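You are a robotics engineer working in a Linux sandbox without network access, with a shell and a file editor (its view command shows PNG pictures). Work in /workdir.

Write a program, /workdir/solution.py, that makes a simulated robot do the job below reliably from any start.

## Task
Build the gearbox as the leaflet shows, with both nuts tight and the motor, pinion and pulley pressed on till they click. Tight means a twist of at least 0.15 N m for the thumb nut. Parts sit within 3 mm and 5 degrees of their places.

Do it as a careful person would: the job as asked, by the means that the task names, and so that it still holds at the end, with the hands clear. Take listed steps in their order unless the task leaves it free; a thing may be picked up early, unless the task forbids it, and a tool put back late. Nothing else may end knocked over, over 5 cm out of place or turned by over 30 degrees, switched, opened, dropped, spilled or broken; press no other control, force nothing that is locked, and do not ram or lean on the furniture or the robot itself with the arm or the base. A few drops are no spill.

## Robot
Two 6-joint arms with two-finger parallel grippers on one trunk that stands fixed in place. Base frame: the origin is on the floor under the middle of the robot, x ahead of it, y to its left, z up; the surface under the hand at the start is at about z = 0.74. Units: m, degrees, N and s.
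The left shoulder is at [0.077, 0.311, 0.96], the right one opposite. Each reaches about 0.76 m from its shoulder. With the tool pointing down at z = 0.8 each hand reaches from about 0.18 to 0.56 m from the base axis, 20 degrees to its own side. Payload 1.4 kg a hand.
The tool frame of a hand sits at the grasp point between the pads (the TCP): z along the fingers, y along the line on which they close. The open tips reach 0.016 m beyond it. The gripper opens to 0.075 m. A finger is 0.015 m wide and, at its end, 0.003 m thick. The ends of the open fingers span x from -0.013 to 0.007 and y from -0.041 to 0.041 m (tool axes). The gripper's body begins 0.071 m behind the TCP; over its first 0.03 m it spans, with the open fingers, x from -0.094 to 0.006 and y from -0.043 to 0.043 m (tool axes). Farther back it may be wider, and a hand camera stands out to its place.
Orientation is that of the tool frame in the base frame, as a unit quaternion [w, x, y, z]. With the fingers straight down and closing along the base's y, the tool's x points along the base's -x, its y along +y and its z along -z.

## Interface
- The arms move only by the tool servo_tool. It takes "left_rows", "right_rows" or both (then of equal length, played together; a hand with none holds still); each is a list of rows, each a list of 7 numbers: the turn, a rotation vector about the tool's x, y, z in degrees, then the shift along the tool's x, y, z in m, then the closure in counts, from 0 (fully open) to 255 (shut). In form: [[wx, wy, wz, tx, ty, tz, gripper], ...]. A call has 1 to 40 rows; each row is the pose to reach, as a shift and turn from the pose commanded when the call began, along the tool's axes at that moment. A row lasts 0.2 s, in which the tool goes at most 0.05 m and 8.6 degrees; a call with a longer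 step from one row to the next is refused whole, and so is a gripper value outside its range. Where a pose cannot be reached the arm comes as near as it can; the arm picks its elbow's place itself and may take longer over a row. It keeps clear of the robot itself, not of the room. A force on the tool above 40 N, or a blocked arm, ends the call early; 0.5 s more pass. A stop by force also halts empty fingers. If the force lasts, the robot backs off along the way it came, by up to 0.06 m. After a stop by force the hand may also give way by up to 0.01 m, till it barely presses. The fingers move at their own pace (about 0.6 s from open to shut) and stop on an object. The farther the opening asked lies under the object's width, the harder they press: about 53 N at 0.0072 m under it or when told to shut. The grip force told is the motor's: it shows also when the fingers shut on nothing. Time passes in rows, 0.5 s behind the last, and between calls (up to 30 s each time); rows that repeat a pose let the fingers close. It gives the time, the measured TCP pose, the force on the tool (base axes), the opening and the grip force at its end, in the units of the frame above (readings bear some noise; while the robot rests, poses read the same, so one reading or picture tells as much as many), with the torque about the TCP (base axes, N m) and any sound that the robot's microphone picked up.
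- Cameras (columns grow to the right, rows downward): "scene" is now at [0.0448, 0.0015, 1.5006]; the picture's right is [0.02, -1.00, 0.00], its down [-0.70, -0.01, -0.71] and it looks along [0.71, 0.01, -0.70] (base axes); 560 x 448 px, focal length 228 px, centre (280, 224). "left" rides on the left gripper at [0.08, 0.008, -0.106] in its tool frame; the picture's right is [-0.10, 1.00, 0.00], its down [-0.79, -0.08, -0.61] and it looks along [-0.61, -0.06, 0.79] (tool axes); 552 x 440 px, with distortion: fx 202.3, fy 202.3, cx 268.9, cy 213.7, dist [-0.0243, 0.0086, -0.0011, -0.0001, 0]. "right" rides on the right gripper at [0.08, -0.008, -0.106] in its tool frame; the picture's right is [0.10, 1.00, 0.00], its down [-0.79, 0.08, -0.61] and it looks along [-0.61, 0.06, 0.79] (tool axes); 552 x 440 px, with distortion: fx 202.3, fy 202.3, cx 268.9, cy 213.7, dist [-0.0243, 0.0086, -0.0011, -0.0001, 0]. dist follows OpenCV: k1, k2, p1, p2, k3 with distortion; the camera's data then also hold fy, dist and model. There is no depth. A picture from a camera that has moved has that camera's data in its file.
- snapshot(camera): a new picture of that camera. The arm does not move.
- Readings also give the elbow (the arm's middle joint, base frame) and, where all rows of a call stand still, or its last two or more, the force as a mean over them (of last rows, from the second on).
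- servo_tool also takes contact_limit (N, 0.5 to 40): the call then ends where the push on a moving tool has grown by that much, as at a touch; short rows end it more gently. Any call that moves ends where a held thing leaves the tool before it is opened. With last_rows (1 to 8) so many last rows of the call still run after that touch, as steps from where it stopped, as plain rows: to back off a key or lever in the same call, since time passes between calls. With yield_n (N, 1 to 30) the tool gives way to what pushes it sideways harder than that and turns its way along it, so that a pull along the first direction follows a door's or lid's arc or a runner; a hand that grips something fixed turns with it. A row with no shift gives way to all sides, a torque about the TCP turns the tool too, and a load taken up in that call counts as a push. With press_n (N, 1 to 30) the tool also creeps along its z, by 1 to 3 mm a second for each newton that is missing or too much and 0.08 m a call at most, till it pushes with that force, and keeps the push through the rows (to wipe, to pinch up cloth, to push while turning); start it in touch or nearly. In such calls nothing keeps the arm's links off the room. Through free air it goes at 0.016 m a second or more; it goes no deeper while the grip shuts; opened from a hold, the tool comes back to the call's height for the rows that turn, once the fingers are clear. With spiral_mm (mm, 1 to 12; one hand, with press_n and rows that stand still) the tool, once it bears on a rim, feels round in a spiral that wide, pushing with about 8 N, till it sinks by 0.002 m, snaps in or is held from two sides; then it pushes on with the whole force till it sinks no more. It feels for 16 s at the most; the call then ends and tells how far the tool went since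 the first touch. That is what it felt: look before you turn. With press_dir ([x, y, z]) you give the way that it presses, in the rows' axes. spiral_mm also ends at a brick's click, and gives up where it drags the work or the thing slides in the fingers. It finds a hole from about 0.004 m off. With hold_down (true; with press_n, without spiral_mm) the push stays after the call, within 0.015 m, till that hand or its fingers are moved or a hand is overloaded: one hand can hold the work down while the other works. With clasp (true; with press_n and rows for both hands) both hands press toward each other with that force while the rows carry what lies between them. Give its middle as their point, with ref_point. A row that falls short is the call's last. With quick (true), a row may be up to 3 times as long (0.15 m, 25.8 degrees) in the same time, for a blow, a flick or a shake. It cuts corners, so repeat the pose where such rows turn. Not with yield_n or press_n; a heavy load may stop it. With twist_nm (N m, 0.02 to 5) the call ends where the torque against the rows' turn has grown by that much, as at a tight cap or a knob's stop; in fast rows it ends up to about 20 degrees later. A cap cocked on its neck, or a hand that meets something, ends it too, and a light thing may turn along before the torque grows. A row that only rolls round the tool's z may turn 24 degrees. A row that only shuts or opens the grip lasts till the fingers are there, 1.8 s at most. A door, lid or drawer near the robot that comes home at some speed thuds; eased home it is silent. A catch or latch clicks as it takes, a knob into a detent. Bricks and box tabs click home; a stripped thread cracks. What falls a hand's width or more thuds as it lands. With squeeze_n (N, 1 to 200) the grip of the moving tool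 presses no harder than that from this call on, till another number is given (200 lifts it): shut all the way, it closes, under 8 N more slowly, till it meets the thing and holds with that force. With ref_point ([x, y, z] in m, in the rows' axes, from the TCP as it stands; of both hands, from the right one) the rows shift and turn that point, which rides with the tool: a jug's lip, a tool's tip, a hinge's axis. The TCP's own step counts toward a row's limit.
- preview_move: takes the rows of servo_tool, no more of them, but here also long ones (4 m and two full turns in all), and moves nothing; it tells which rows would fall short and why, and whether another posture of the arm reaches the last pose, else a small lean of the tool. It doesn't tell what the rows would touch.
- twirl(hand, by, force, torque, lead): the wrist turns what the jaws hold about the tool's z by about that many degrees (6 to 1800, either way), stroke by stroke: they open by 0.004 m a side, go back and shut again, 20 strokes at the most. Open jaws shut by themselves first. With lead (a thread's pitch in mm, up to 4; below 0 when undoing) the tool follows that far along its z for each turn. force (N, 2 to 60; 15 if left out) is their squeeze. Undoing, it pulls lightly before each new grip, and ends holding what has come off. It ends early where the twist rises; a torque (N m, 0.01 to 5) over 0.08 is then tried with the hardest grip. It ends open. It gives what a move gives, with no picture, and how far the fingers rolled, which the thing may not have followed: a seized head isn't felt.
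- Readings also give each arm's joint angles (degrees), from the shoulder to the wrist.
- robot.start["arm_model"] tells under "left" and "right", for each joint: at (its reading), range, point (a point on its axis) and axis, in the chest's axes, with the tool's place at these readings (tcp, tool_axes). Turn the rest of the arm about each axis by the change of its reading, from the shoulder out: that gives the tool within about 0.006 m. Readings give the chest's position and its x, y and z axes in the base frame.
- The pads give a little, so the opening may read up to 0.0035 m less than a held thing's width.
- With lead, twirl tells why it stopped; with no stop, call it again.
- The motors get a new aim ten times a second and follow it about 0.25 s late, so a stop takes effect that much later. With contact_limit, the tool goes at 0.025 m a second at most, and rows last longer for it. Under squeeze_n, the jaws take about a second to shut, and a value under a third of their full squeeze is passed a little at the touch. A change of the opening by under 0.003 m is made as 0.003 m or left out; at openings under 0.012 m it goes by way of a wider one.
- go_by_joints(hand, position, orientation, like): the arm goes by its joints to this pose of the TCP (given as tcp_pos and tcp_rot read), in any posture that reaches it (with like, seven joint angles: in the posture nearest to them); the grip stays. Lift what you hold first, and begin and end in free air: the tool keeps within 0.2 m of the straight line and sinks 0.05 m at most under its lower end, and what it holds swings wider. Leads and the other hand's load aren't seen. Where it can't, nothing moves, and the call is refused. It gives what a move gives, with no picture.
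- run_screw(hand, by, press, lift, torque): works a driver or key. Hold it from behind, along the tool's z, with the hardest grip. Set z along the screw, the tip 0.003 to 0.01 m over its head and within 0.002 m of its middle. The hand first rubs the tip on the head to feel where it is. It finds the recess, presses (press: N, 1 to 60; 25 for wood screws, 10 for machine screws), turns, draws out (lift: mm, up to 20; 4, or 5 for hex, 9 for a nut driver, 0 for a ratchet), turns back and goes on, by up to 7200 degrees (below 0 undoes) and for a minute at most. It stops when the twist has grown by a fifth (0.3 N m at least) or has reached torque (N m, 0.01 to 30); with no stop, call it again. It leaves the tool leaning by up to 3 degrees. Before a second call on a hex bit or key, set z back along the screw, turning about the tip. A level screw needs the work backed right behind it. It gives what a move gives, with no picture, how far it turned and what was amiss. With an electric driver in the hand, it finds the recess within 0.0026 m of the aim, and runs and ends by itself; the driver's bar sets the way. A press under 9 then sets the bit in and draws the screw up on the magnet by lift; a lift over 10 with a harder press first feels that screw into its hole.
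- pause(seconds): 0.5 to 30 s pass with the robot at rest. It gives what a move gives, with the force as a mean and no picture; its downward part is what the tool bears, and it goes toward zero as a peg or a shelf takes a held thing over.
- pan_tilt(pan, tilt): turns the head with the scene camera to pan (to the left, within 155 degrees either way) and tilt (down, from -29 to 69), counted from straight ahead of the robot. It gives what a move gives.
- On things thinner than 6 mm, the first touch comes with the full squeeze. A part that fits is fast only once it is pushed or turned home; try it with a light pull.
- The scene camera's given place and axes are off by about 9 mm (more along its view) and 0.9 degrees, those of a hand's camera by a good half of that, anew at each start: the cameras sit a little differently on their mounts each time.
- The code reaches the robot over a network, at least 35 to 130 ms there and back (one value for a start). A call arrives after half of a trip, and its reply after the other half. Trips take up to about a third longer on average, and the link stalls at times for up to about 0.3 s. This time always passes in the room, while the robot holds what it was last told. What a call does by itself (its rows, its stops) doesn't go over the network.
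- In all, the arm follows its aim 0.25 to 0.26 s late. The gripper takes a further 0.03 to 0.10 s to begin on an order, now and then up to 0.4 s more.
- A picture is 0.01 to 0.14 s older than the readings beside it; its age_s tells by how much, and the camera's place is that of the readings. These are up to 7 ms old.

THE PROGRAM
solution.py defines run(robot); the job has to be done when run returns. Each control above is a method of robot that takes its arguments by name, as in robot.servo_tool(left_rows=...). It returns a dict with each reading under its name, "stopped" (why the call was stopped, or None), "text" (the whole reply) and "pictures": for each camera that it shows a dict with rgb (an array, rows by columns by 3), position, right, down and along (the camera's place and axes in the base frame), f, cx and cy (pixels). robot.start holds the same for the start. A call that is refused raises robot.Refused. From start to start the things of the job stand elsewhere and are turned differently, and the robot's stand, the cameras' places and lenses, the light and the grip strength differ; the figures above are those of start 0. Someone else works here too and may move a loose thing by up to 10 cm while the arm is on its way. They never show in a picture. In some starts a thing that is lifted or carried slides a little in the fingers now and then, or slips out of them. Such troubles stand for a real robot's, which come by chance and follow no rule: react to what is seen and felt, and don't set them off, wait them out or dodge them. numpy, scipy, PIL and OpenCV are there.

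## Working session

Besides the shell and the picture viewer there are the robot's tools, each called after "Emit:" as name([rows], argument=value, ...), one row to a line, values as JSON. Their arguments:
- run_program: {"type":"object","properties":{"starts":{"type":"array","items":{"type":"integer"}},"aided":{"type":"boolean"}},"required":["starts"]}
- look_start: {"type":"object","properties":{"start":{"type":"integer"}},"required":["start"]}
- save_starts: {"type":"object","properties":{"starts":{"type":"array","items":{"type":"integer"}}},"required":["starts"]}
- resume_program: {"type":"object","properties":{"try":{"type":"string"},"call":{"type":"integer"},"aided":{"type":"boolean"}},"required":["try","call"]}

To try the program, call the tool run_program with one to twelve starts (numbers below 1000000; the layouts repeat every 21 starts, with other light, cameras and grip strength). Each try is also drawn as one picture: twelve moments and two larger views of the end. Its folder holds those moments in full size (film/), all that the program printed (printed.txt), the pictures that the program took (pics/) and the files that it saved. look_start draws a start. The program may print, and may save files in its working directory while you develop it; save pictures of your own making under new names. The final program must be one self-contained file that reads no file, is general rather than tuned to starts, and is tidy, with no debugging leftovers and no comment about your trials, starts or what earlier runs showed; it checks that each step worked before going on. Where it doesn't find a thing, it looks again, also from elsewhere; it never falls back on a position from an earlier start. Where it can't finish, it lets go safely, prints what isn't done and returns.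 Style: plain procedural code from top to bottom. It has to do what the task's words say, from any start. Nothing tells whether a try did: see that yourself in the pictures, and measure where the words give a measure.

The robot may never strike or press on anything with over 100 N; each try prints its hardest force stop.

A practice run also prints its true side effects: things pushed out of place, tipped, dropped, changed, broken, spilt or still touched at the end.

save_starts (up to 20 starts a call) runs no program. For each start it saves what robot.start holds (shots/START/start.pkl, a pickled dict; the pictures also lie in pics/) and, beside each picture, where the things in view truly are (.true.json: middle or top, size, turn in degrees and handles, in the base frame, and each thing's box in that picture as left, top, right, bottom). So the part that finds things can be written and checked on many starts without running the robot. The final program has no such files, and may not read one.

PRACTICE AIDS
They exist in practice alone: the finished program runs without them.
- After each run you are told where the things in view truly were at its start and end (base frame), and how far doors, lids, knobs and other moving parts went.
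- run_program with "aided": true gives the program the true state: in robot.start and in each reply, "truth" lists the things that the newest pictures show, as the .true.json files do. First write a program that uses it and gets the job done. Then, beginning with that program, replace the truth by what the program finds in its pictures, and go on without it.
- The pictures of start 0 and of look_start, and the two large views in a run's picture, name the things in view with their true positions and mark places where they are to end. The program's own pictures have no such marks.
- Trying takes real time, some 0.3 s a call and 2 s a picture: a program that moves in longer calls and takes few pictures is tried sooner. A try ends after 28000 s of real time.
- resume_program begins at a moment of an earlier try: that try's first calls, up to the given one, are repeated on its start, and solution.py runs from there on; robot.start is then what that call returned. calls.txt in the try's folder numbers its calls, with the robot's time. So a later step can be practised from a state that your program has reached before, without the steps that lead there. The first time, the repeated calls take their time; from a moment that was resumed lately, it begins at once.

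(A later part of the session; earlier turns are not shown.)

```bash
cd /workdir; cat src/e_search.py src/f_plan.py
```

```text
# ---------------------------------------------------------------- finding things

def find_board():
    """Places the robot on the bench by the green board in the head camera's picture."""
    for pan, tilt in ((0, 50), (30, 50), (-30, 50), (0, 65), (0, 30)):
        call("pan_tilt", pan=pan, tilt=tilt)
        picture = take_picture("scene")
        view, eye = make_view("scene", picture), camera_pose(picture)
        set_up_camera("scene", "base", eye, 1.8)
        green = cv2.morphologyEx(view["green"].astype(np.uint8), cv2.MORPH_OPEN, np.ones((3, 3)))
        count, labels, stats, _ = cv2.connectedComponentsWithStats(green)
        for label in sorted(range(1, count), key=lambda i: -stats[i, cv2.CC_STAT_AREA])[:4]:
            sight = rays(view, eye, np.argwhere(labels == label)[:, ::-1] * 1.0)
            spots = eye[:3, 3] + sight * ((765 - eye[2, 3]) / np.minimum(sight[:, 2:], -0.05))
            middle, sides, angle = cv2.minAreaRect(spots[:, :2].astype(np.float32))
            if abs(max(sides) - 600) > 70 or abs(min(sides) - 290) > 50:
                continue
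            heading = (angle + (90 if sides[0] > sides[1] else 0) + 90) % 180 - 90
            bench = pose((*middle, 765)) @ yawed(heading)
            set_frame("base", None, inverse(bench), spread((15, 15, 6), (0.2, 0.2, 1.5)))
            fit(view)
            if agreement([view], "board")[0] > 0.4:
                return
    raise Failure("the board is not to be seen")


def explain(view):
    """Notes how far the known things let the eye see, and how well they account for each pixel."""
    solids, size, tint = scenery([*ARM_FRAMES, "pegs"]) + view["hands"], view["green"].shape, view["tint"]
    pixels = np.argwhere(np.ones((size[0] // 2, size[1] // 2)))[:, ::-1] * 2.0 + 0.5
    depth, hit, _ = cast(view["eye"][:3, 3], rays(view, view["eye"], pixels), solids, 0.5)
    view["depth"], hit = (a.reshape(size[0] // 2, -1).repeat(2, 0).repeat(2, 1) for a in (depth, hit))
    stuffs = np.array([shape["stuff"] for _, _, shape in solids] + ["room"])
    view["open"] = ~np.isin(stuffs, ("room", "finger", "hand", "lens"))[hit]
    shaded = view["green"] & (likeness(tint, "teal", 1) < 0.3)
    view["explained"] = np.maximum(likeness(tint, "board", 1), shaded * np.clip(2 + 2 * tint[..., 2], 0, 1))
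    for stuff in set(stuffs) & set(COLOURS) - {"board"}:
        own = cv2.dilate((stuffs == stuff)[hit].astype(np.uint8), np.ones((5, 5))) > 0
        fits = likeness(tint[own], stuff, 0) + likeness(tint[own], stuff, 1)
        view["explained"][own] = np.maximum(view["explained"][own], np.minimum(2 * fits, 1))
    view["gains"] = {}


def gain_map(view, stuff, top):
    """How much better a stuff accounts for each pixel than the known things do."""
    if (stuff, top) not in view["gains"]:
        alike = np.minimum(1.5 * likeness(view["tint"], stuff, top), 1)
        view["gains"][stuff, top] = (alike - view["explained"]) / (alike + view["explained"] + 0.2)
    return view["gains"][stuff, top]


def skin(name, rest, sight):
    """Evenly spread points on the side of a part that is in sight, the stuff and face at each,
    and the area that they cover."""
    right = unit(np.cross(sight, UP))
    plane = np.array([right, np.cross(sight, right)])
    outline = carried(rest, corners_of(name)) @ plane.T
    rows, sides = 21 if name == "bridge" else 11, np.ptp(outline, axis=0)
    marks = (np.argwhere(np.ones((rows, rows))) + 0.5) / rows
    origin = -2000 * sight
    directions = unit((outline.min(0) + marks * sides) @ plane - origin)
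    depth, hit, normal = cast(origin, directions, [(name, rest, shape) for shape in SHAPES[name]], -0.7)
    met = np.flatnonzero(hit >= 0)
    faces = [(SHAPES[name][hit[i]]["stuff"], int(normal[i, 2] > 0.7)) for i in met]
    return origin + directions[met] * depth[met, None], faces, sides.prod() * len(met) / rows ** 2


def pixels_of(view, points):
    """The rows and columns at which bench points fall, and whether they would show there."""
    pixels = project(view, view["eye"], points)
    shown = in_picture(view, pixels, 2)
    column, row = np.moveaxis(np.where(shown[..., None], pixels + 0.5, 0).astype(int), -1, 0)
    shown &= view["depth"][row, column] > np.linalg.norm(points - view["eye"][:3, 3], axis=-1) - 12
    return row, column, shown & view["open"][row, column]


def scores(views, name, rest, spots):
    """How much better the pictures are explained by the part resting at each spot."""
    gain, shows = np.zeros((2, len(spots)))
    for view in views:
        sights = spots - view["eye"][:3, 3]
        near = np.minimum(220 / np.linalg.norm(sights, axis=1), 2) ** 2
        kinds, kind = np.unique((unit(sights) * 3).round(), axis=0, return_inverse=True)
        for own in (kind == number for number in range(len(kinds))):
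            sight = unit(sights[own].mean(0) + 1e-6)
            local, faces, area = skin(name, rest, sight)
            size = area / skin(name, pose(), sight)[2] if tipping_of(rest) > 1 else 1
            row, column, shown = pixels_of(view, spots[own, None] + local)
            better = [gain_map(view, *face)[row[:, i], column[:, i]] for i, face in enumerate(faces)]
            gain[own] += near[own] * size * (np.transpose(better) * shown).mean(1)
            shows[own] += near[own] * shown.mean(1)
    return gain / (shows + 0.2)


def grid(middle, half_x, half_y, step):
    x, y = np.mgrid[-half_x:half_x + 0.1:step, -half_y:half_y + 0.1:step]
    return np.c_[x.ravel(), y.ravel(), 0 * x.ravel()] + middle


def ground(name):
    """Places for a part on the board and on top of what is known to stand on it."""
    sky = 1e5 * UP
    directions = unit(grid((0, 0, 0), 144, 298, 4) - sky)
    spots = sky + directions * cast(sky, directions, obstacles())[0][:, None]
    if name == "bridge":
        heights = spots[:, 2].reshape(73, -1)
        spots[:, 2] = cv2.dilate(heights * (heights < 11), np.ones((7, 51))).ravel()
    return spots


def search(views, name, spots, rest, yaws):
    """The score and the pose of the likeliest place for a part that rests in a given way."""
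    corners = carried(rest, corners_of(name))
    hints = np.zeros(len(spots))
    for view in views:
        best = np.max([gain_map(view, shape["stuff"], top) for shape in SHAPES[name] for top in (0, 1)], 0)
        row, column, shown = pixels_of(view, spots + UP * (corners[:, 2].max() - 3))
        hints += shown * cv2.dilate(np.maximum(cv2.blur(best, (3, 3)), 0), np.ones((5, 5)))[row, column]
    spots = spots[np.argsort(-hints)[:np.clip((hints > 0.1).sum(), 1, 2500 if name == "bridge" else 600)]]
    step = 4
    while step >= 1:
        table = np.array([scores(views, name, yawed(yaw) @ rest, spots) for yaw in yaws])
        i, j = np.unravel_index(table.argmax(), table.shape)
        found = table[i, j], pose(spots[j]) @ yawed(yaws[i]) @ rest
        step /= 2
        spots = grid(spots[j], 2 * step, 2 * step, step)
        if len(yaws) > 1:
            yaws = yaws[i] + (yaws[1] - yaws[0]) / 2 * np.arange(-1, 2)
    return found


def seek(views, name, spots, rests):
    """Scores and poses of the likeliest places for a part, one for each way to rest, the best first."""
    part, found = PARTS[name], []
    for view in views:
        explain(view)
    for degrees in rests:
        yaws = np.arange(0, 360, 20) if degrees % 180 else [0]
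        if degrees == 0:
            yaws = {"bridge": np.arange(-84, 85, 6), "motor": np.arange(-90, 90, 30)}.get(name, yaws)
        rest = resting(name, turn((np.radians(degrees), 0, 0)))
        found.append(search(views, name, spots, rest, yaws))
        if degrees == 90 and name not in EITHER_WAY:
            about_face = heading_of(found[-1][1] @ inverse(rest)) + np.array([160, 180, 200])
            found.append(search(views, name, spots, rest, about_face))
    if part["tried"]:
        on_pin = seat_of(name)[:3, 3] + np.arange(part["entry"] - part["seat"] + 1)[:, None] * UP
        score, place = search(views, name, on_pin, yawed(90 * (name == "motor")), [0])
        found.append((1.2 * score, place))
    note('   seek', name, [('%.2f' % s, int(tipping_of(p)), middle_of(name, p).round().tolist()) for s, p in found])
    return sorted(found, key=lambda pair: -pair[0])


def put_in_mind(name, place):
    """Enters a part that was found into the filter. On the bare board its height is known."""
    aloft = carried(place, corners_of(name))[:, 2].min() > 1
    if tipping_of(place) > 1:
        sigmas = spread((2.5, 2.5, 0.3 + aloft), (1.5 + 1.5 * aloft, 1.5 + 1.5 * aloft, 10))
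    elif name == "bridge":
        sigmas = spread((2.5, 2.5, 1.5), (1.5 * PARTS[name]["tried"], 0, 2))
    else:
        sigmas = spread((2.5, 2.5, 1.5 * aloft), (0, 0, 15 * (name == "motor")))
    set_frame(name, None, place, sigmas, SHAPES[name])


def try_place(views, name, place):
    """Fits a part's edges in earlier pictures, beginning at a guess. Returns the share that shows."""
    put_in_mind(name, place)
    views = [dict(view, frame="earlier camera") for view in views]
    for view in views:
        set_frame("earlier camera", None, view["eye"], spread(0.3, 0.1))
        fit(view, earlier=True)
    return agreement(views, name)[0]


# ---------------------------------------------------------------- planning

# The robot refuses to bring its arms much nearer to each other than this.
ARM_ROOM = 148


def hand_solids(hand, tool, opening):
    solids = [(hand, tool, shape) for shape in frames[hand]["solids"]]
    for side in (-1, 1):
        place = tool @ pose((0, side * opening / 2, 0))
        solids += [(hand, place, shape) for shape in frames[hand, side]["solids"]]
    return solids


def part_solids(name, place):
    return [(name, place, shape) for shape in SHAPES[name]]


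def solids_at(hand, tool):
    """The hand and what it holds, with the tool at a pose."""
    solids = hand_solids(hand, tool, max(arms[hand]["gap"], arms[hand]["opening"]))
    for name in load_of(hand):
        solids += part_solids(name, tool @ frames[name]["local"])
    return solids


def gap_between(place, shape, other_place, other):
    points = carried(inverse(other_place) @ place, shape["ribs"])
    return (points @ other["planes"][:, :3].T + other["planes"][:, 3]).max(1).min()


def clearance(moving, still, enough=10.0):
    """The least distance between two sets of solids, up to what is enough."""
    middles = np.array([carried(place, shape["middle"]) for _, place, shape in still])
    radii = np.array([shape["radius"] for _, _, shape in still])
    for _, place, shape in moving:
        apart = (carried(inverse(place), middles) @ shape["planes"][:, :3].T
                 + shape["planes"][:, 3]).max(1) - radii
        for i in np.flatnonzero(apart < enough):
            enough = min(enough, gap_between(place, shape, *still[i][1:]),
                         gap_between(*still[i][1:], place, shape))
    return enough


def clear_of(moving, still, distance):
    return clearance(moving, still, distance) >= distance


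def above_board(solids):
    return [(name, place, shape) for name, place, shape in solids if shape["stuff"] not in ("board", "label")]


def posture(hand, tool):
    return angles_for(hand, tool, np.radians([0, 30, 80, 35, 90, 0]))


def ease(hand, tool):
    """How many degrees the arm stays from its joints' ends and from full stretch at a pose."""
    angles, miss = posture(hand, tool)
    low, high = arms[hand]["limits"].T
    margins = np.degrees(np.minimum(angles - low, high - angles))
    return -90 if miss > 0.5 else min(margins[ELBOW] - 5, 4 * (margins.min() - 6))


def arm_gap(hand, tool, other_tool):
    """How near either forearm's middle line comes to the other arm's, with the tools at two poses."""
    forearms, wrists = [], []
    for side, place in ((hand, tool), (OTHER[hand], other_tool)):
        end, _, points = chain(side, posture(side, place)[0])
        forearms.append(np.linspace(points[ELBOW], points[3], 12))
        wrists.append(np.linspace([points[3], points[5]], [points[5], end[:3, 3]], 6).reshape(-1, 3))
    return min(cdist(forearms[0], np.r_[forearms[1], wrists[1]]).min(), cdist(wrists[0], forearms[1]).min())


def tool_with(point, place, heading, tilt, lean=0):
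    """The tool's pose that has one of its points at a place."""
    return tool_at(place, heading, tilt, lean) @ pose(-point)


def grip_pose(name, heading, tilt):
    """The tool's pose on an upright part, with the fingertips just short of its axis."""
    return tool_with(TIP, carried(yawed(heading), (-1.5, 0, PARTS[name]["low"])), heading, tilt)


def worth(hand, tool, opening, around):
    """How good a gripping pose is by its room and its reach."""
    reach = min(ease(hand, tool), ease(hand, lifted(tool, 40)))
    if reach <= 5:
        return -np.inf
    room = clearance(hand_solids(hand, tool, opening), around, 5)
    twist = abs(heading_of(tool) + SIDE[hand] * 25)
    return room + min(room, 2) + 3 * min(room, 0) + min(reach, 52) / 8 + min(reach, 35) / 10 - twist / 40


def sweep_of(hand, name, tilt):
    """The headings from which and to which a hand can turn a nut."""
    headings = [heading for heading in range(-90, 91, 5)
                if ease(hand, seat_of(name) @ grip_pose(name, heading, tilt)) > 25]
    return max(headings, default=0), min(headings, default=0)


def best_of(plans, least):
    value, plan = max(plans, key=lambda pair: pair[0])
    note('   plan value %.1f' % value)
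    return plan if value > least else None


def can_swing(place, around):
    """Whether the bar has room at a pose; the leaflet stands behind the board."""
    return (clear_of(part_solids("bridge", lifted(place, 2)), around, 1.5)
            and carried(place, corners_of("bridge"))[:, 0].max() < 175)


def plan_bridge_grip(asides, least):
    """The bar is taken across its width. For reach the hand stands askew, and the pads swing the
    bar square as they shut; it leans but little, as the bar would roll over between them."""
    here, plans, around = standing("bridge"), [], above_board(obstacles("bridge"))
    for hand, lean, skew, aside in product(HANDS, (0, 5, 10, 15), range(0, 29, 7), asides):
        side, uneven, opening = SIDE[hand], 11 * np.sin(np.radians(lean)), 32 + 0.4 * skew
        spot = np.array([0, side * aside, max(PARTS["bridge"]["low"], 0.4 + uneven - here[2, 3])])
        square, swung = tool_with(TIP, spot, -90 * side, 48, side * lean), yawed_about(spot, side * skew)
        tools = [here @ swung @ square] + [seat_of("bridge") @ square] * (aside < 30)
        reach = min(ease(hand, tool) for tool in tools)
        room = min(clearance(hand_solids(hand, *each), around, 2) for each in zip(tools, (opening, 32)))
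        value = min(reach, 24) + min(reach, 35) / 10 - lean ** 2 / 20 - skew / 8 - aside / 10 + 5 * room
        possible = reach > 0 and spot[2] + uneven < 4.4 and (not skew or can_swing(here @ swung, around))
        plans.append((value if possible else -np.inf,
                      dict(hand=hand, grip=swung @ square, set_down=square, put=-90 * side,
                           opening=opening, above=40)))
    return best_of(plans, least)


def plan_grip(name):
    """The hand, its grip on an upright part, and its heading at the seat.

    The motor is taken by its flats, which squares it up between the pads."""
    if name == "bridge":
        return plan_bridge_grip((0, 25), 5)
    here, there, width = standing(name), seat_of(name), PARTS[name]["width"]
    around, plans = above_board(obstacles(name)), []
    for hand in HANDS:
        takes = puts = SIDE[hand] * np.arange(-100, 61, 10)
        if name == "motor":
            takes, puts = (0, 180), (-90, 90)
        for tilt in (26, 31, 36, 42, 48):
            at_start, take = max((worth(hand, here @ grip_pose(name, heading, tilt), width + 16, around),
                                  heading) for heading in takes)
            at_seat, put = max((worth(hand, there @ grip_pose(name, heading, tilt), width + 5, around),
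                                heading) for heading in puts)
            value = at_start + at_seat - tilt / (3 if name in PRESSED else 5)
            if name in NUTS:
                value -= np.diff(sweep_of(hand, name, tilt))[0] / 15
            plans.append((value, dict(hand=hand, grip=grip_pose(name, take, tilt), put=put, tilt=tilt,
                                      set_down=grip_pose(name, put, tilt), opening=width + 16,
                                      above=height_of(name) - PARTS[name]["low"] + 15)))
    return best_of(plans, -12)


def plan_rescue(name):
    """A grip on a part that lies badly, from which the wrist can turn it as far upright as may be."""
    if name == "bridge":
        return plan_bridge_grip((25, 50, 75), -20)
    place, around, others, plans = where(name), above_board(obstacles()), above_board(obstacles(name)), []
    corners, tipped = carried(place, corners_of(name)), tipping_of(place)
    gripped = min(SHAPES[name], key=lambda shape: abs(2 * shape["half"][1] - PARTS[name]["width"]))
    pad = carried(place, gripped["middle"])
    pad[2] = max(pad[2], corners[:, 2].min() + 9)
    bearing, lying = np.degrees(np.arctan2(place[1, 2], place[0, 2])), 20 < tipped < 160
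    either_way = name in EITHER_WAY or not lying
    for away in range(0, 360, 90 if 45 < tipped < 135 else 15):
        closing = yawed(bearing + away)[:3, 1]
        extent = (carried(place, gripped["corners"]) - pad) @ closing
        askew, top_ahead = lying * abs(np.sin(np.radians(away))), abs(away - 180) > 90
        if askew > 0.9:
            extent = (corners - pad) @ closing
        opening = min(np.ptp(extent) + 15, 75)
        for tilt in (52, 42, 30, 15, 0, -20, -35):
            turns = (55 - tilt) * (top_ahead or either_way), (42 + tilt) * (not top_ahead or either_way)
            gain = min(max(turns), tipped) * (1 - askew) - 30 * askew
            tool = tool_with(PAD, pad + closing * (extent.max() + extent.min()) / 2, bearing + away, tilt)
            for hand in HANDS:
                pinch = clearance(hand_solids(hand, tool, np.ptp(extent)), others, 0)
                value = worth(hand, tool, opening, around) + 3 * pinch + gain / 10 - abs(tilt - 25) / 40
                plans.append((value, dict(hand=hand, grip=inverse(standing(name)) @ tool, opening=opening,
                                          above=np.ptp(corners[:, 2]) + 15)))
    return best_of(plans, -20)


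def ways_to_put(hand, name):
    """Tool poses in which a held part touches the ground, those that leave it most upright first."""
    tool, local, choices = where(hand), frames[name]["local"], []
    for degrees in range(-111, 112, 3):
        rotation = (yawed(-heading_of(tool)) @ tool)[:3, :3] @ turn((0, np.radians(degrees), 0))
        tipped = tipping_of(rotation @ local[:3, :3])
        tipped = min(tipped, 180 - tipped) if name in EITHER_WAY else tipped
        place = resting(name, rotation @ local[:3, :3]) @ inverse(local)
        stays = tipped < steady_angle(name) or min(abs(tipped - rest) for rest in RESTS[name]) < 5
        short = 1.2 - clearance(hand_solids(hand, place, 20), obstacles()[:1], 1.2)
        if (stays or name.endswith("gear")) and short < 2.5:
            choices.append((max(tipped, 4) + abs(degrees) / 50 + 4 * short, lifted(place, short)))
    return [place for _, place in sorted(choices, key=lambda pair: pair[0])]


def plan_put_down(hand, name):
    """A tool pose that sets a held part down on a free spot before its seat.

    A part that cannot be stood up yet is laid with its top to the robot, for the next grip."""
    local, around = frames[name]["local"], above_board(obstacles())
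    spots = [spot for spot in grid((0, 0, 0), 100, 240, 40) if spot[0] < -50 or abs(spot[1]) > 130]
    for place in ways_to_put(hand, name):
        choices = []
        for heading in SIDE[hand] * np.arange(-150, 91, 15):
            for spot in spots:
                tool = pose(spot) @ yawed(heading) @ place
                away = np.hypot(3 * (spot[0] + 100), spot[1] - 0.7 * PARTS[name]["y"])
                choices.append((away / 50 + 5 * (tool @ local)[0, 2] + abs(heading) / 90, tool))
        for _, tool in sorted(choices, key=lambda pair: pair[0]):
            if (ease(hand, tool) > 25 and ease(hand, lifted(tool, 50)) > 15
                    and clear_of(part_solids(name, tool @ local), around, 25)
                    and clear_of(hand_solids(hand, tool, 60), around, 8)):
                return tool
    raise Failure(f"there is no room to put the {name} down")


def eye_at(hand, eye, heading, tilt):
    return tool_with(frames[hand + " camera"]["local"][:3, 3], eye, heading, tilt)


def plan_peek(target, bearing):
    """A hand and a pose from which its camera sees a point from near by."""
    around = obstacles()
    for rise in (70, 90, 115):
        eye = target + carried(yawed(bearing), (-rise, 0, rise))
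        for hand in sorted(HANDS, key=lambda hand: -SIDE[hand] * eye[1]):
            for tilt in (30, 42):
                tool = eye_at(hand, eye, bearing, tilt)
                if ease(hand, tool) > 15 and clear_of(hand_solids(hand, tool, 75), around, 18):
                    return hand, tool
    return None


def plan_watch(hand, name):
    """A pose from which a hand's camera will see the other hand bring a part onto its pin."""
    part, worker, side = PARTS[name], OTHER[hand], -SIDE[hand]
    entry = lifted(seat_of(name), part["entry"] - part["seat"])
    target = carried(entry, (0, SIDE[hand] * PILLAR if name == "bridge" else 0, 0))
    around, working, others, choices = obstacles(), [], [], []
    for place in (seat_of(name), lifted(entry, 25)):
        others.append(place @ arms[worker]["set_down"])
        working += hand_solids(worker, others[-1], part["width"] + 10) + part_solids(name, place)
    for bearing in range(10, 91, 10):
        apart = abs(side * bearing - arms[worker]["put"])
        for distance in (150, 180, 210, 250):
            for rise in (40, 70, 100):
                for aside in (-45, -32, -18, 0, 20):
                    cost = distance / 30 + abs(min(apart, 110) - 70) / 12 + rise / 40 + abs(aside + 25) / 40
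                    choices.append((cost, bearing, distance, rise, aside))
    for _, bearing, distance, rise, aside in sorted(choices):
        eye = target + carried(yawed(side * bearing), (-distance, 0, rise))
        tool = eye_at(hand, eye, side * (bearing + aside), 42)
        solids = hand_solids(hand, tool, 75)
        sight = unit(target + [(0, 0, 0), (0, 0, 15), (12, 0, 5), (-12, 0, 5), (0, 12, 5), (0, -12, 5)] - eye)
        if (np.isinf(cast(eye, sight, solids)[0]).all() and clear_of(solids, working, 28)
                and clear_of(solids, around, 18) and ease(hand, tool) > 5
                and all(arm_gap(hand, tool, other) > ARM_ROOM + 10 for other in others)):
            return tool
    return None
```

```bash
cd /workdir; cat src/g_skills.py src/i_run.py
```

```text
# ---------------------------------------------------------------- looking and travelling

def match(view, hand, degrees, draw):
    """Fits a hand's picture under some doubt of its joints, beginning at a drawn guess.

    Returns the share of the bench's edges that show, or 0 if the fit is not to be believed.
    A hand's first picture has to fit its fingers too, as it tells how the camera sits."""
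    fingers = () if arms[hand]["aligned"] else ((hand, -1), (hand, 1))
    doubt(hand, np.repeat([0, np.radians(degrees), 6 * degrees], [6, 6, 3]))
    doubt(view["frame"], spread(3, 0.5) * degrees * bool(fingers))
    memory, (before, slopes) = remembered(), relative(hand, None)
    gain = belief["covariance"] @ slopes.T
    root = np.linalg.cholesky(slopes @ gain + np.diag(spread(0.3, 0.05) ** 2))
    guess = gain @ np.linalg.solve(root.T, draw)
    if fingers or degrees > 0.1:
        nudge(guess)
        guess += coarse_step(view, fingers)
        recall(memory)
    fit(view, guess)
    surprise = np.linalg.norm(np.linalg.solve(root, difference(where(hand), before)))
    believed = surprise < 4.5 and all(agreement([view], name)[0] > 0.5 for name in fingers)
    note_fit(hand, degrees, agreement([view], "board", "plate")[0], surprise, [agreement([view], name)[0] for name in fingers])
    return believed * agreement([view], "board", "plate")[0]


def look(hand):
    """Takes a picture with a hand's camera and corrects the filter by it.

    A picture that fits badly, as when the arm still sways, is taken again and fitted in more ways."""
    draws = np.r_[np.zeros((2, 6)), np.random.default_rng(0).normal(size=(6, 6))]
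    for least, doubts in ((0.62, [0.02]), (0.45, [0.02] + [0.5] * 5), (0.45, [1] * 8)):
        view, memory = make_view(hand, take_picture(hand)), remembered()
        best = 0, memory, {}
        for degrees, draw in zip(doubts, draws):
            share = match(view, hand, degrees, draw) if best[0] < 0.62 else 0
            if share > max(least, best[0] + 0.06):
                best = share, remembered(), dict(view)
            recall(memory)
        recall(best[1])
        view.update(best[2], sound=best[0] > 0)
        if view["sound"]:
            arms[hand]["aligned"] = True
            break
        note('   look failed', hand, doubts[-1])
        call("pause", seconds=0.5)
    view["eye"] = where(view["frame"])
    view["hands"] = [(name, place, dict(shape, stuff=shape["stuff"].replace("finger", "hand")))
                     for name, place, shape in scenery() if name in ARM_FRAMES]
    note_misses(hand, view)
    return view


def sound_looks(*hands):
    return [view for view in map(look, hands) if view["sound"]]


def confirm(name, sigmas, *hands):
    """Looks whether a part is where it is thought to be, or off by about the sigmas.

    Gives 1 if the pictures bear out its place, -1 if they speak against it, else 0."""
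    views = sound_looks(*hands)
    if not views:
        raise Failure("the pictures do not match the bench")
    share, count = agreement(views, name)
    if count < 10:
        return 0
    if share < 0.7:
        memory = remembered()
        nudge(likeliest_step(views, name, sigmas))
        doubt(name, sigmas / 4)
        for view in views:
            fit(view)
        note('   refit', hands, name, '%.2f' % share, count, np.round(agreement(views, name), 2), frames[name]["local"][:3, 3] - memory[0][name]["local"][:3, 3])
        if agreement(views, name)[0] > max(0.55, share + 0.2):
            return 1
        recall(memory)
    return 1 if share > 0.35 else -1


def on_side(hand, x, y, z, heading, tilt):
    """A tool pose that is given for the left hand and mirrored for the right."""
    return tool_at((x, SIDE[hand] * y, z), SIDE[hand] * heading, tilt)


def crossing(hand, start, goal):
    """Poses from one to another: on a straight line if the joints allow it, else by the joints."""
    shares = np.linspace(0, 1, int(row_count(start, goal, 29, 6.5)) + 2)
    line = [between(start, goal, share) for share in shares]
    if all(ease(hand, tool) > -10 for tool in line):
        return line
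    first, last = (within_limits(hand, posture(hand, tool)[0]) + joint_errors(hand) for tool in (start, goal))
    return [where("base") @ forward(hand, first + share * (last - first))[0] for share in shares]


def route(hand, goal):
    """Waypoints up, across as low as is safe, and down to a pose; if need be after a step aside."""
    here, other_tool = where(hand), where(OTHER[hand])
    other, gap = solids_at(OTHER[hand], other_tool), arm_gap(hand, here, other_tool)
    around, room = obstacles() + other, min(ARM_ROOM, gap - 2)
    for aside, extra in product((0, 70) if gap > ARM_ROOM else (70, 0), range(0, 100, 12)):
        start = pose((0, SIDE[hand] * aside, 0)) @ here
        height = max(start[2, 3], goal[2, 3] + 8) + extra
        across = crossing(hand, lifted(start, height - start[2, 3]), lifted(goal, height - goal[2, 3]))
        across = [between(here, start, share) for share in (0.3, 0.6, 1) if aside] + across
        down = [between(across[-1], goal, share) for share in (0.5, 1)]
        if (all(clear_of(solids_at(hand, tool), around, 14) for tool in across)
                and all(clear_of(solids_at(hand, tool), other, 14) for tool in down)
                and all(arm_gap(hand, tool, other_tool) > room for tool in across + down)):
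            return *across, goal
    return None


def regain_aim(hand):
    """After a stop the arm's aim is unknown; a short move by the joints sets it anew."""
    if arms[hand]["adrift"]:
        play(hand, led(hand, joint_path(hand, [lifted(where(hand), 12)], 10)))
        with suppress(Failure):
            jump(hand, lifted(forward(hand, arms[hand]["angles"])[0], 15))


def travel(hand, goal, make_way=True):
    """Goes to a pose; the other hand, if it is empty, gets out of the way."""
    regain_aim(hand)
    waypoints = route(hand, goal)
    if waypoints is None and make_way and not load_of(OTHER[hand]):
        park(OTHER[hand])
        waypoints = route(hand, goal)
    if waypoints is None:
        raise Failure(f"the way of the {hand} hand is blocked")
    move(hand, *waypoints)


def park(hand):
    travel(hand, on_side(hand, -170, 330, 140, -25, 25), False)


def settle(hand, goal, above, across, upright, tries):
    """Comes down to a pose again and again, each time aiming off by the last miss.

    Friction repeats itself only when every joint arrives from the same side."""
    arm, point = arms[hand], frames[load_of(hand)[0]]["local"] if load_of(hand) else pose(TIP)
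    angles = angles_for(hand, goal)[0]
    rise = angles_for(hand, above)[0] - angles
    away = rise + 2.2 * DRAG * np.sign(rise)
    edge = np.where(rise > 0, *arm["drag"])
    lead = arm["aim"] - arm["angles"]
    aim = angles + np.where(np.abs(lead - edge) < 0.6 * DRAG, lead, edge)
    for attempt in range(tries):
        miss = difference(goal @ point, where(hand) @ point)
        note('   settle', miss[:3], np.degrees(miss[3:]))
        if np.hypot(*miss[:2]) < across and abs(miss[2]) < upright and np.linalg.norm(miss[3:]) < 0.04:
            return
        if attempt and np.linalg.norm(miss[:3]) > 18:
            raise Failure(f"the {hand} hand is held up")
        if not play(hand, [aim + share * away for share in (1, 1, 0.5, 0.2, 0)]):
            raise Failure(f"the {hand} arm was stopped ({job['reply']['stopped']})")
        aim = aim + (angles - arm["angles"]) * (1 if attempt < 1 else 0.7)


def lower(hand, depth):
    """Goes on down from a settled pose, with the joints' lead unchanged."""
    arm, start = arms[hand], where(hand)
    depths = np.linspace(0, depth, int(abs(depth) / 2) + 2)[1:]
    play(hand, [arm["aim"] + angles_for(hand, lifted(start, -d))[0] - arm["angles"] for d in depths])


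# Poses from which the board is searched: x, y, z, heading and tilt.
LOOKOUTS = [(-130, 190, 130, -10, 22), (25, 170, 125, 25, 30), (-20, 170, 130, -55, 28),
            (-130, 90, 130, 15, 15), (60, 110, 125, -75, 35), (-60, 130, 150, 50, 20)]

# Large parts are sought first, so that a small one is not taken for a piece of a large one.
SEARCH_ORDER = ("bridge", "red gear", "blue gear", "yellow gear", "pulley", "white gear",
                "first nut", "first sleeve", "second nut", "second sleeve", "motor", "pinion",
                "long spacer", "short spacer")


def inspect(name, earlier_views=()):
    """Looks from near by and from several sides at a part, to see just where and how it rests."""
    middle, views = middle_of(name, where(name)), []
    for bearing in (-70, 70, 0, -35, 35):
        target = middle - (0, bearing * (name == "bridge"), 0)
        peek = plan_peek(target, bearing) if len(views) < 3 else None
        if peek:
            arms[peek[0]]["opening"] = 75
            travel(*peek)
            views += sound_looks(peek[0])
    views += earlier_views
    if not views:
        return
    lose(name)
    spots, memory = ground(name), remembered()
    found = seek(views, name, spots[np.hypot(*(spots - middle).T[:2]) < 45], RESTS[name])
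    choices = [(0.45, memory)]
    for score, place in found:
        turns = range(0, 180, 30) if name == "motor" and tipping_of(place) < 1 else [0]
        for degrees in turns if score > found[0][0] - 0.15 else ():
            share = try_place(views[:4], name, place @ yawed(degrees))
            note('   try', name, '%.2f %.2f' % (score, share), 'tip %.0f yaw %.0f' % (tipping_of(where(name)), heading_of(where(name))), middle_of(name, where(name)), truth(name))
            choices.append((score + 0.6 * share, remembered()))
            recall(memory)
    recall(max(choices, key=lambda pair: pair[0])[1])
    note('inspect', name, len(views), known(name), middle_of(name, where(name)), 'tip %.0f yaw %.0f' % (tipping_of(where(name)), heading_of(where(name))), truth(name))


def survey(undisturbed=False):
    """Seeks the parts whose places are not known, from more places as long as one is missing."""
    views = []
    for number, lookout in enumerate(LOOKOUTS):
        for hand in HANDS:
            arms[hand]["opening"] = 75
            travel(hand, on_side(hand, *lookout))
            views += sound_looks(hand)
        for name in [name for name in SEARCH_ORDER if number and not known(name)]:
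            score, place = seek(views, name, ground(name), (0,) if undisturbed else RESTS[name])[0]
            if score > (0.27 if undisturbed and number < 3 and name != "motor" else 0.15):
                put_in_mind(name, place)
                if not undisturbed:
                    inspect(name, views[::-1])
        if all(map(known, PARTS)):
            return


# ---------------------------------------------------------------- the job

def set_up(robot):
    """Starts the filter, finds the board and the parts, and notes the pegs that they stand on."""
    job.update(robot=robot)
    frames["board"] = dict(parent=None, local=pose(), solids=board())
    frames["pegs"] = dict(parent=None, local=pose(), solids=[])
    for name in ("base", "earlier camera", *PARTS):
        set_frame(name, None, pose(), spread(0, 0))
    set_frame("plate", None, pose((-5, 2.5, 0)), spread((1, 1, 0), (0, 0, 0.4)), plate())
    for part in PARTS.values():
        part.update({"tried": False, "fast": False, "missed at": np.inf})
    for hand in HANDS:
        set_up_hand(hand, robot.start)
        arms[hand].update(opening=75, drag=np.array([-DRAG, DRAG]), aligned=False)
    for hand in HANDS:
        jump(hand, tool_at((330, SIDE[hand] * 400, 1000), 0, 25))
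    find_board()
    for hand in HANDS:
        move(hand, on_side(hand, *LOOKOUTS[0]))


def add_pegs():
    """The parts are served on pegs, which stay behind."""
    for name in PARTS:
        if known(name) and name not in ("bridge", "motor"):
            x, y, z = where(name)[:3, 3]
            frames["pegs"]["solids"].append(prism(circle(2.5, 8) + (x, y), z, min(z + 9, 14), "wood", ""))


def free_hands():
    """Leaves a held part on its pin, or else on a free spot."""
    for hand in HANDS:
        for name in load_of(hand):
            if not on_its_pin(name):
                put_down(hand, name)
        if arms[hand]["opening"] == 0:
            let_go(hand)


def done(name):
    return known(name) and seated(name) and (PARTS[name]["fast"] or name not in PRESSED + NUTS)


def fit_part(name):
    """One go at a part, from whatever state it is in."""
    free_hands()
    if not known(name):
        survey()
    if not known(name):
        raise Failure(f"the {name} is not to be seen")
    if done(name):
        return
    plan = None if tipped_over(name) else plan_grip(name)
    if plan is None:
        put_down(fetch(name, plan_rescue(name)), name)
        return
    hand = fetch(name, plan)
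    if not on_its_pin(name):
        enter(hand, name)
    if name in NUTS:
        screw_on(hand, name)
    else:
        seat(hand, name)
    let_go(hand)
    seen = confirm(name, spread(2, 3), hand, OTHER[hand])
    note('LEFT', name, seen, offset_of(name), lean_of(name), 'fast', PARTS[name]["fast"], truth(name))
    if seen < 0 and not PARTS[name]["fast"]:
        inspect(name)


def build(name):
    """Fits a part, starting over where a step fails. Returns whether it is done."""
    for _ in range(12):
        try:
            fit_part(name)
            if done(name):
                return True
        except (Failure, ValueError) as failure:
            print(f"At the {name}: {failure}.")
            note('FAILURE', failure, '' if isinstance(failure, Failure) else _tb.format_exc())
    return False


def sink_till_touch(hand):
    solids = solids_at(hand, where(hand))
    lowest = min(carried(place, shape["corners"])[:, 2].min() for _, place, shape in solids)
    play(hand, led(hand, joint_path(hand, [lifted(where(hand), -lowest)], 10)), contact_limit=6)


def finish():
    """Lets go of what is held, if need be right below the hand, and takes the hands away."""
    try:
        free_hands()
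    except Failure as failure:
        print(f"At the end: {failure}.")
    for hand in HANDS:
        try:
            if arms[hand]["opening"] == 0:
                sink_till_touch(hand)
                let_go(hand)
            park(hand)
        except Failure as failure:
            print(f"At the end: {failure}.")


def run(robot):
    try:
        set_up(robot)
    except Failure as failure:
        print(f"Nothing is built: {failure}.")
        return
    left_to_do = list(PARTS)
    try:
        survey(undisturbed=True)
        add_pegs()
        inspect("motor")
    except Failure as failure:
        print(f"At the survey: {failure}.")
    while left_to_do and build(left_to_do[0]):
        left_to_do.pop(0)
    finish()
    print("Not done: " + ", ".join(left_to_do) + "." if left_to_do else "The gearbox is built.")
```

```bash
cd /workdir; cat src/h_parts.py; cat dev/y2.py dev/x7.py dev/res.py
```

```text
# ---------------------------------------------------------------- handling parts

MOVED = spread((6, 6, 0), 0)
SLID = spread((4, 0.3, 4), (0.5, 10, 0.5))


def take_hold(hand, name):
    """Tells the filter that the part now rides between the pads."""
    arms[hand]["held gap"], place = arms[hand]["gap"], where(name)
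    if name == "bridge":
        skew = (heading_of(where(hand)) - heading_of(place)) % 180 - 90
        frames[name]["local"] = yawed_about(carried(where(hand), TIP), skew) @ place
    if name == "bridge" or tipped_over(name):
        attach(name, hand)
        doubt(name, spread((1, 2, 1), 2))
        return
    frames[name].update(parent=None, local=place @ yawed(heading_of(where(hand)) - heading_of(place)))
    attach(name, hand)
    local = frames[name]["local"]
    doubt(name, spread((0.4, 2, 0.4), (2, 1, 2)))
    axis = unit(local[:3, 2] * (1, 0, 1))
    square = pose(local[:3, 3] * (1, 0, 1), turn(np.cross(local[:3, 2], axis)) @ local[:3, :3])
    constrain(name, hand, square, spread((np.inf, 0.15, np.inf), (0.4, np.inf, 0.4)))


def tool_over(hand, name, height):
    """The tool's pose that holds a part upright over its seat, with its foot at a height."""
    goal = lifted(seat_of(name), height - PARTS[name]["seat"])
    return goal @ yawed(0 if name == "bridge" else arms[hand]["put"]) @ inverse(frames[name]["local"])


def foot_height(name):
    """The height of the highest point of a part's underside."""
    corners = corners_of(name)
    return carried(where(name, "plate"), corners[corners[:, 2] == 0])[:, 2].max()


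def on_its_pin(name):
    return np.hypot(*offset_of(name)[:2]) < 5 and foot_height(name) < PARTS[name]["entry"] - 2.5


def seated(name):
    return on_its_pin(name) and foot_height(name) < PARTS[name]["seat"] + 1.8


def go_and_watch(hand):
    """Sends a hand to its watching pose, if it is not there and the way is free."""
    goal = arms[hand]["watch"]
    arms[hand]["opening"] = 75
    note('   watch', None if goal is None else (goal[:3, 3], heading_of(goal)))
    if goal is not None and row_count(where(hand), goal, 25, 10) > 1 and route(hand, goal):
        travel(hand, goal, False)
        look(hand)


def let_go(hand):
    arm = arms[hand]
    for name in load_of(hand):
        attach(name, None)
        doubt(name, spread((0.5, 0.5, 2), 1))
    set_opening(hand, arm["gap"] + 10)
    move(hand, drawn_back(where(hand), min(arm["above"] + 3, 35)), step=10)


def check_place(hand, name):
    """Makes sure that a part lies before the fingers. If it was missed at this very place and
    then found there again, it only shows badly."""
    part = PARTS[name]
    if confirm(name, MOVED, hand) < 0 and np.linalg.norm(where(name)[:3, 3] - part["missed at"]) > 4:
        part["missed at"] = where(name)[:3, 3]
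        lose(name)
        raise Failure(f"the {name} is not where it was")


def fetch(name, plan):
    """Takes hold of a part as planned, and returns the hand."""
    if plan is None:
        raise Failure(f"there is no way to take hold of the {name}")
    hand, grip, above, to_fit = plan["hand"], plan["grip"], plan["above"], "put" in plan
    note('=====', name, hand, 'tilt %.0f' % (180 - tipping_of(grip)), heading_of(grip), plan.get("put"), to_fit)
    arm = arms[hand]
    arm.update(plan)
    travel(hand, drawn_back(standing(name) @ grip, above))
    if to_fit:
        arms[OTHER[hand]]["watch"] = plan_watch(OTHER[hand], name)
        go_and_watch(OTHER[hand])
    check_place(hand, name)
    move(hand, drawn_back(standing(name) @ grip, above - 7), standing(name) @ grip, step=10)
    check_place(hand, name)
    goal = standing(name) @ grip
    settle(hand, goal, drawn_back(goal, 6), 2, 1.4, 5)
    too_high = where(hand)[2, 3] - goal[2, 3]
    if too_high > 1.2:
        lower(hand, too_high)
    note('pick', where(name)[:3, 3], 'off', where(hand)[:3, 3] - (standing(name) @ grip)[:3, 3])
    set_opening(hand, 0, squeeze_n=200)
    note('gap', arm["gap"], job["reply"][hand + "_finger_force"])
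    PARTS[name].update(tried=True, fast=PARTS[name]["fast"] and seated(name))
    too_wide = arm["gap"] - PARTS[name]["width"] + 1.5
    if to_fit and name == "motor" and too_wide > 1.5:
        let_go(hand)
        if too_wide > 4:
            put_in_mind(name, standing(name) @ yawed(90))
        else:
            inspect(name)
        raise Failure("the motor was not caught by its flats")
    if arm["gap"] < 4 or (to_fit and abs(too_wide) > 3.5):
        lose(name)
        raise Failure(f"the fingers missed the {name}")
    take_hold(hand, name)
    return hand


def lift(hand, name):
    """Lifts a held part. Near its pin it may be fast, so there it is tried with a light pull first."""
    start = where(hand)
    if np.hypot(*offset_of(name)[:2]) < 12:
        move(hand, lifted(start, 11), step=5)
        if where(hand)[2, 3] < start[2, 3] + 4:
            move(hand, start, step=5)
            let_go(hand)
            inspect(name)
            raise Failure(f"the {name} is fast on its pin")
    move(hand, lifted(start, 22), step=10)


def put_down(hand, name):
    """Sets a held part down on a free spot, turned as far upright as the wrist allows."""
    goal = plan_put_down(hand, name)
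    lift(hand, name)
    note('put down', goal[:3, 3], heading_of(goal), 'tilt %.0f' % (180 - tipping_of(goal)), tipping_of(goal @ frames[name]["local"]))
    travel(hand, lifted(goal, 16))
    look(hand)
    settle(hand, lifted(goal, 3), lifted(goal, 9), 3, 1.5, 3)
    lower(hand, where(hand)[2, 3] - goal[2, 3] + 0.5)
    arms[hand]["above"] = 35
    let_go(hand)
    inspect(name)


def check_hold(hand, name):
    """Sees with both cameras where the part sits in the fingers."""
    doubt(name, SLID / 10)
    confirm(name, SLID, hand, OTHER[hand])
    note_held(hand, name, [agreement([v], name) for v in job["views"][-2:]])


def bear_down(hand, name, height, newtons):
    """The aim that presses a part down when its foot is at a height."""
    angles = angles_for(hand, tool_over(hand, name, height))[0]
    return angles + arms[hand]["drag"].mean(0) + strain(hand, angles, seat_of(name)[:3, 3], newtons)


def wiggle(hand, name, radius, degrees):
    """Presses a part lightly on what it rests on and moves it round in small circles."""
    arm, tool, foot = arms[hand], where(hand), where(name)[:3, 3]
    middle = bear_down(hand, name, foot[2] - 1, 3.5)
    aims = []
    for angle in np.arange(12) * np.pi / 3:
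        shift = pose((radius * np.cos(angle), radius * np.sin(angle), 0))
        moved = shift @ yawed_about(foot, degrees * np.sin(1.5 * angle)) @ tool
        aims.append(middle + angles_for(hand, moved)[0] - arm["angles"])
    play(hand, aims + [middle])
    note_status('wiggle', hand, name)


def enter(hand, name):
    """Carries a part to its pin and threads it on."""
    entry = PARTS[name]["entry"]
    lift(hand, name)
    if name == "bridge":
        confirm(name, spread(2, 5), hand)
    for _ in range(3):
        travel(hand, tool_over(hand, name, entry + 7))
        go_and_watch(OTHER[hand])
        check_hold(hand, name)
        settle(hand, tool_over(hand, name, entry + 4), tool_over(hand, name, entry + 10), 0.9, 2, 3)
        lower(hand, where(name)[2, 3] - entry + 4)
        note_status('down', hand, name)
        for radius in (1.5, 2, 2.7):
            if on_its_pin(name):
                return
            if radius > 1.5:
                check_hold(hand, name)
            wiggle(hand, name, radius, radius / 2 * (name in ("motor", "bridge")))
        if on_its_pin(name):
            return
    raise Failure(f"the {name} does not go on")


def press(hand, name):
    """Presses a part harder and harder till it clicks.

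    The arm gives up the last forces after a moment, so those calls ease off before they end."""
    height = PARTS[name]["seat"]
    park(OTHER[hand])
    for newtons in (9, 14, 19, 24, 31, 38):
        forces = [newtons] * 2 if newtons < 25 else [22, *[newtons] * 5, 14]
        play(hand, [bear_down(hand, name, height, force) for force in forces], quick=newtons > 25)
        note_status('press %d' % newtons, hand, name)
        if PARTS[name]["fast"]:
            return
        if np.linalg.norm(offset_of(name)) > 6 + newtons / 3:
            play(hand, [bear_down(hand, name, PARTS[name]["entry"] + 10, 0)])
            raise Failure(f"the {name} gives way sideways")


def seat(hand, name):
    """Slides a part down its pin, and presses it home if it has to click."""
    part = PARTS[name]
    heights = np.linspace(where(name)[2, 3], part["seat"], int(abs(offset_of(name)[2]) / 4) + 2)[1:]
    path = [angles_for(hand, tool_over(hand, name, height))[0] for height in heights]
    play(hand, led(hand, path, 2) + [bear_down(hand, name, part["seat"], 3)])
    note_status('seat', hand, name)
    for degrees in (4, 8, 0):
        if name in PRESSED and not part["fast"] and offset_of(name)[2] < 4:
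            press(hand, name)
        play(hand, [bear_down(hand, name, part["seat"], 0.8)] * 2)
        go_and_watch(OTHER[hand])
        check_hold(hand, name)
        if (part["fast"] if name in PRESSED else seated(name)) or not degrees:
            return
        wiggle(hand, name, 1, degrees if name.endswith("gear") else 0.5)


def swing(hand, name, tool, heading, newtons=0, **options):
    """Turns a tool pose about a nut's axis to a heading, pressing down along the axis.

    Returns whether the fingers slipped round the nut."""
    axis, path = seat_of(name)[:3, 3], [arms[hand]["angles"]]
    degrees = heading - heading_of(tool)
    for angle in np.linspace(0, degrees, int(abs(degrees) / 7.5) + 2)[1:]:
        path.append(angles_for(hand, yawed_about(axis, angle) @ tool, path[-1])[0])
    forces = newtons * np.minimum(np.arange(len(path) - 1)[::-1] / 3, 1)
    aims = [aim + strain(hand, angles, axis, force)
            for aim, angles, force in zip(led(hand, path[1:]), path[1:], forces)]
    if not play(hand, aims, **options) and not slipped():
        raise Failure(f"the {hand} arm was stopped at the {name}")
    return slipped()


def tighten(hand, name, degrees):
    """Turns a nut on in small steps under a hard grip. Returns whether the wrist felt it go tight.

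    The joints' friction shows in the twist, so it has to be well above what the nut needs."""
    set_opening(hand, 0, squeeze_n=200)
    arm, tool, axis = arms[hand], where(hand), seat_of(name)[:3, 3]
    lead, angles, twists = arm["aim"] - arm["angles"], arm["angles"], [0] * 10
    for angle in range(4, degrees + 1, 4):
        before, angles = angles, angles_for(hand, yawed_about(axis, -angle) @ tool, angles)[0]
        lead = np.clip(lead + 6 * (angles - before), *arm["drag"])
        if not play(hand, [angles + lead]) and not slipped():
            raise Failure(f"the {hand} arm was stopped at the {name}")
        note_status('tighten %d head %.1f' % (angle, heading_of(where(hand))), hand, name)
        twists.append(job["reply"][hand + "_moment"][2])
        if np.mean(twists[-3:]) > 0.45 or np.mean(twists[-10:]) > 0.32:
            return True
    return False


def catch_thread(hand, name, start, end):
    """Turns a nut back under a light push, so that it drops into the thread, and then on."""
    swing(hand, name, where(hand), start, 2.5, squeeze_n=14)
    swing(hand, name, where(hand), end, 3.5)
    confirm(name, SLID / 4, hand)
    note_status('first turn %d %d' % (start, end), hand, name)
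    if foot_height(name) > PARTS[name]["entry"] - 2 or np.hypot(*offset_of(name)[:2]) > 8:
        raise Failure(f"the {name} has not caught the thread")


def screw_on(hand, name):
    """Runs a nut down stroke by stroke under a light grip, which slips once it is down."""
    part, tilt, stuck = PARTS[name], arms[hand]["tilt"], False
    park(OTHER[hand])
    start, end = sweep_of(hand, name, tilt)
    if offset_of(name)[2] > 3:
        catch_thread(hand, name, start, end)
    height = where(name, "plate")[2, 3]
    set_frame(name, "plate", pose((0, part["y"], height)), spread((0.3, 0.3, 1), 0.5))
    for stroke in range(30):
        set_opening(hand, 42)
        if confirm(name, spread((0.5, 0.5, 2), 0), hand) < 0 and not stroke:
            lose(name)
            raise Failure(f"the {name} has come off")
        note('     open', stroke, offset_of(name), truth(name))
        swing(hand, name, standing(name) @ grip_pose(name, heading_of(where(hand)), tilt), start)
        if stuck or offset_of(name)[2] < 0.3 or stroke * (start - end) > 8 * 360:
            part["fast"], stuck = tighten(hand, name, start - end), False
            if part["fast"]:
                return
        else:
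            set_opening(hand, 0, squeeze_n=14)
            stuck = swing(hand, name, where(hand), end, 3.5 if stroke < 3 else 0)
            note_status('turned', hand, name)
        sunk = np.clip(offset_of(name)[2], 0, PITCH * (start - end) / 360)
        frames[name]["local"] = lifted(frames[name]["local"], -sunk)
        doubt(name, spread((0, 0, 0.3), 0))
    raise Failure(f"the {name} does not get tight")
_play=play
def play(hand,*a,**k):
    try: return _play(hand,*a,**k)
    finally:
        T=[t for t in job.get('truth',[]) if t['name']=='bridge bar']
        if load_of(hand) or arms[hand]['gap']<45: note('        T',[((np.array(t['centre'])*1000-(550,25,765)).round(1).tolist(),t['tilt'],t['yaw']) for t in T],'gap %.1f'%arms[hand]['gap'],'F',job['reply'][hand+'_ft_force'],'elbow %.1f'%np.degrees(arms[hand]['angles'][2]))
def run(robot):
    name=restore(robot);print(build(name));finish()
_run=run
def run(robot):
    k=which_start(robot);robot=_Spy(robot);note('start',k)
    try: _run(robot)
    except Exception: note(_tb.format_exc());raise
    note(_W)
# res.py RUN INDEX experiment : builds a solution that goes on from the kept state of fit_part at INDEX
import sys,pickle,base64,zlib,glob
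run,index,x=sys.argv[1],int(sys.argv[2]),sys.argv[3]
ST,PIC=pickle.load(open(f'/workdir/runs/{run}/states.pkl','rb'))
n,i,a,fr,cov,ar,pa=next(s for s in ST if s[0]=='fit_part' and s[1]>=index)
L=[];f=open(f'/workdir/runs/{run}/log.pkl','rb')
while len(L)<=i: L.append(pickle.load(f))
reply=next(L[m][2] for m in range(i-1,-1,-1) if L[m][0]!='snapshot');reply={k:v for k,v in reply.items() if k!='pictures'}
blob=base64.b64encode(zlib.compress(pickle.dumps((a,fr,cov,ar,pa,reply)))).decode()
src=''.join(open(f).read() for f in sorted(glob.glob('/workdir/src/[a-z]_*.py')))+open('/workdir/dev/hooks.py').read()+open('/workdir/dev/common.py').read()
src+=f'''
def restore(robot):
    import base64,zlib
    a,fr,cov,ar,pa,reply=_pk.loads(zlib.decompress(base64.b64decode("{blob}")))
    frames.update(fr);belief['covariance']=cov;arms.update(ar)
    for k in PARTS: PARTS[k].update({{x:pa[k][x] for x in ('tried','fast','missed at')}})
    if 'pegs' not in frames:
        n=len(board());frames['pegs']=dict(parent=None,local=pose(),solids=frames['board']['solids'][n:]);frames['board']['solids']=board()
    job.update(robot=_Spy(robot),reply=reply);return a[0]
'''+open(f'/workdir/dev/{x}.py').read()
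open('/workdir/solution.py','w').write(src);compile(src,'s','exec');print('resume at call',i-1,a,len(blob))
```

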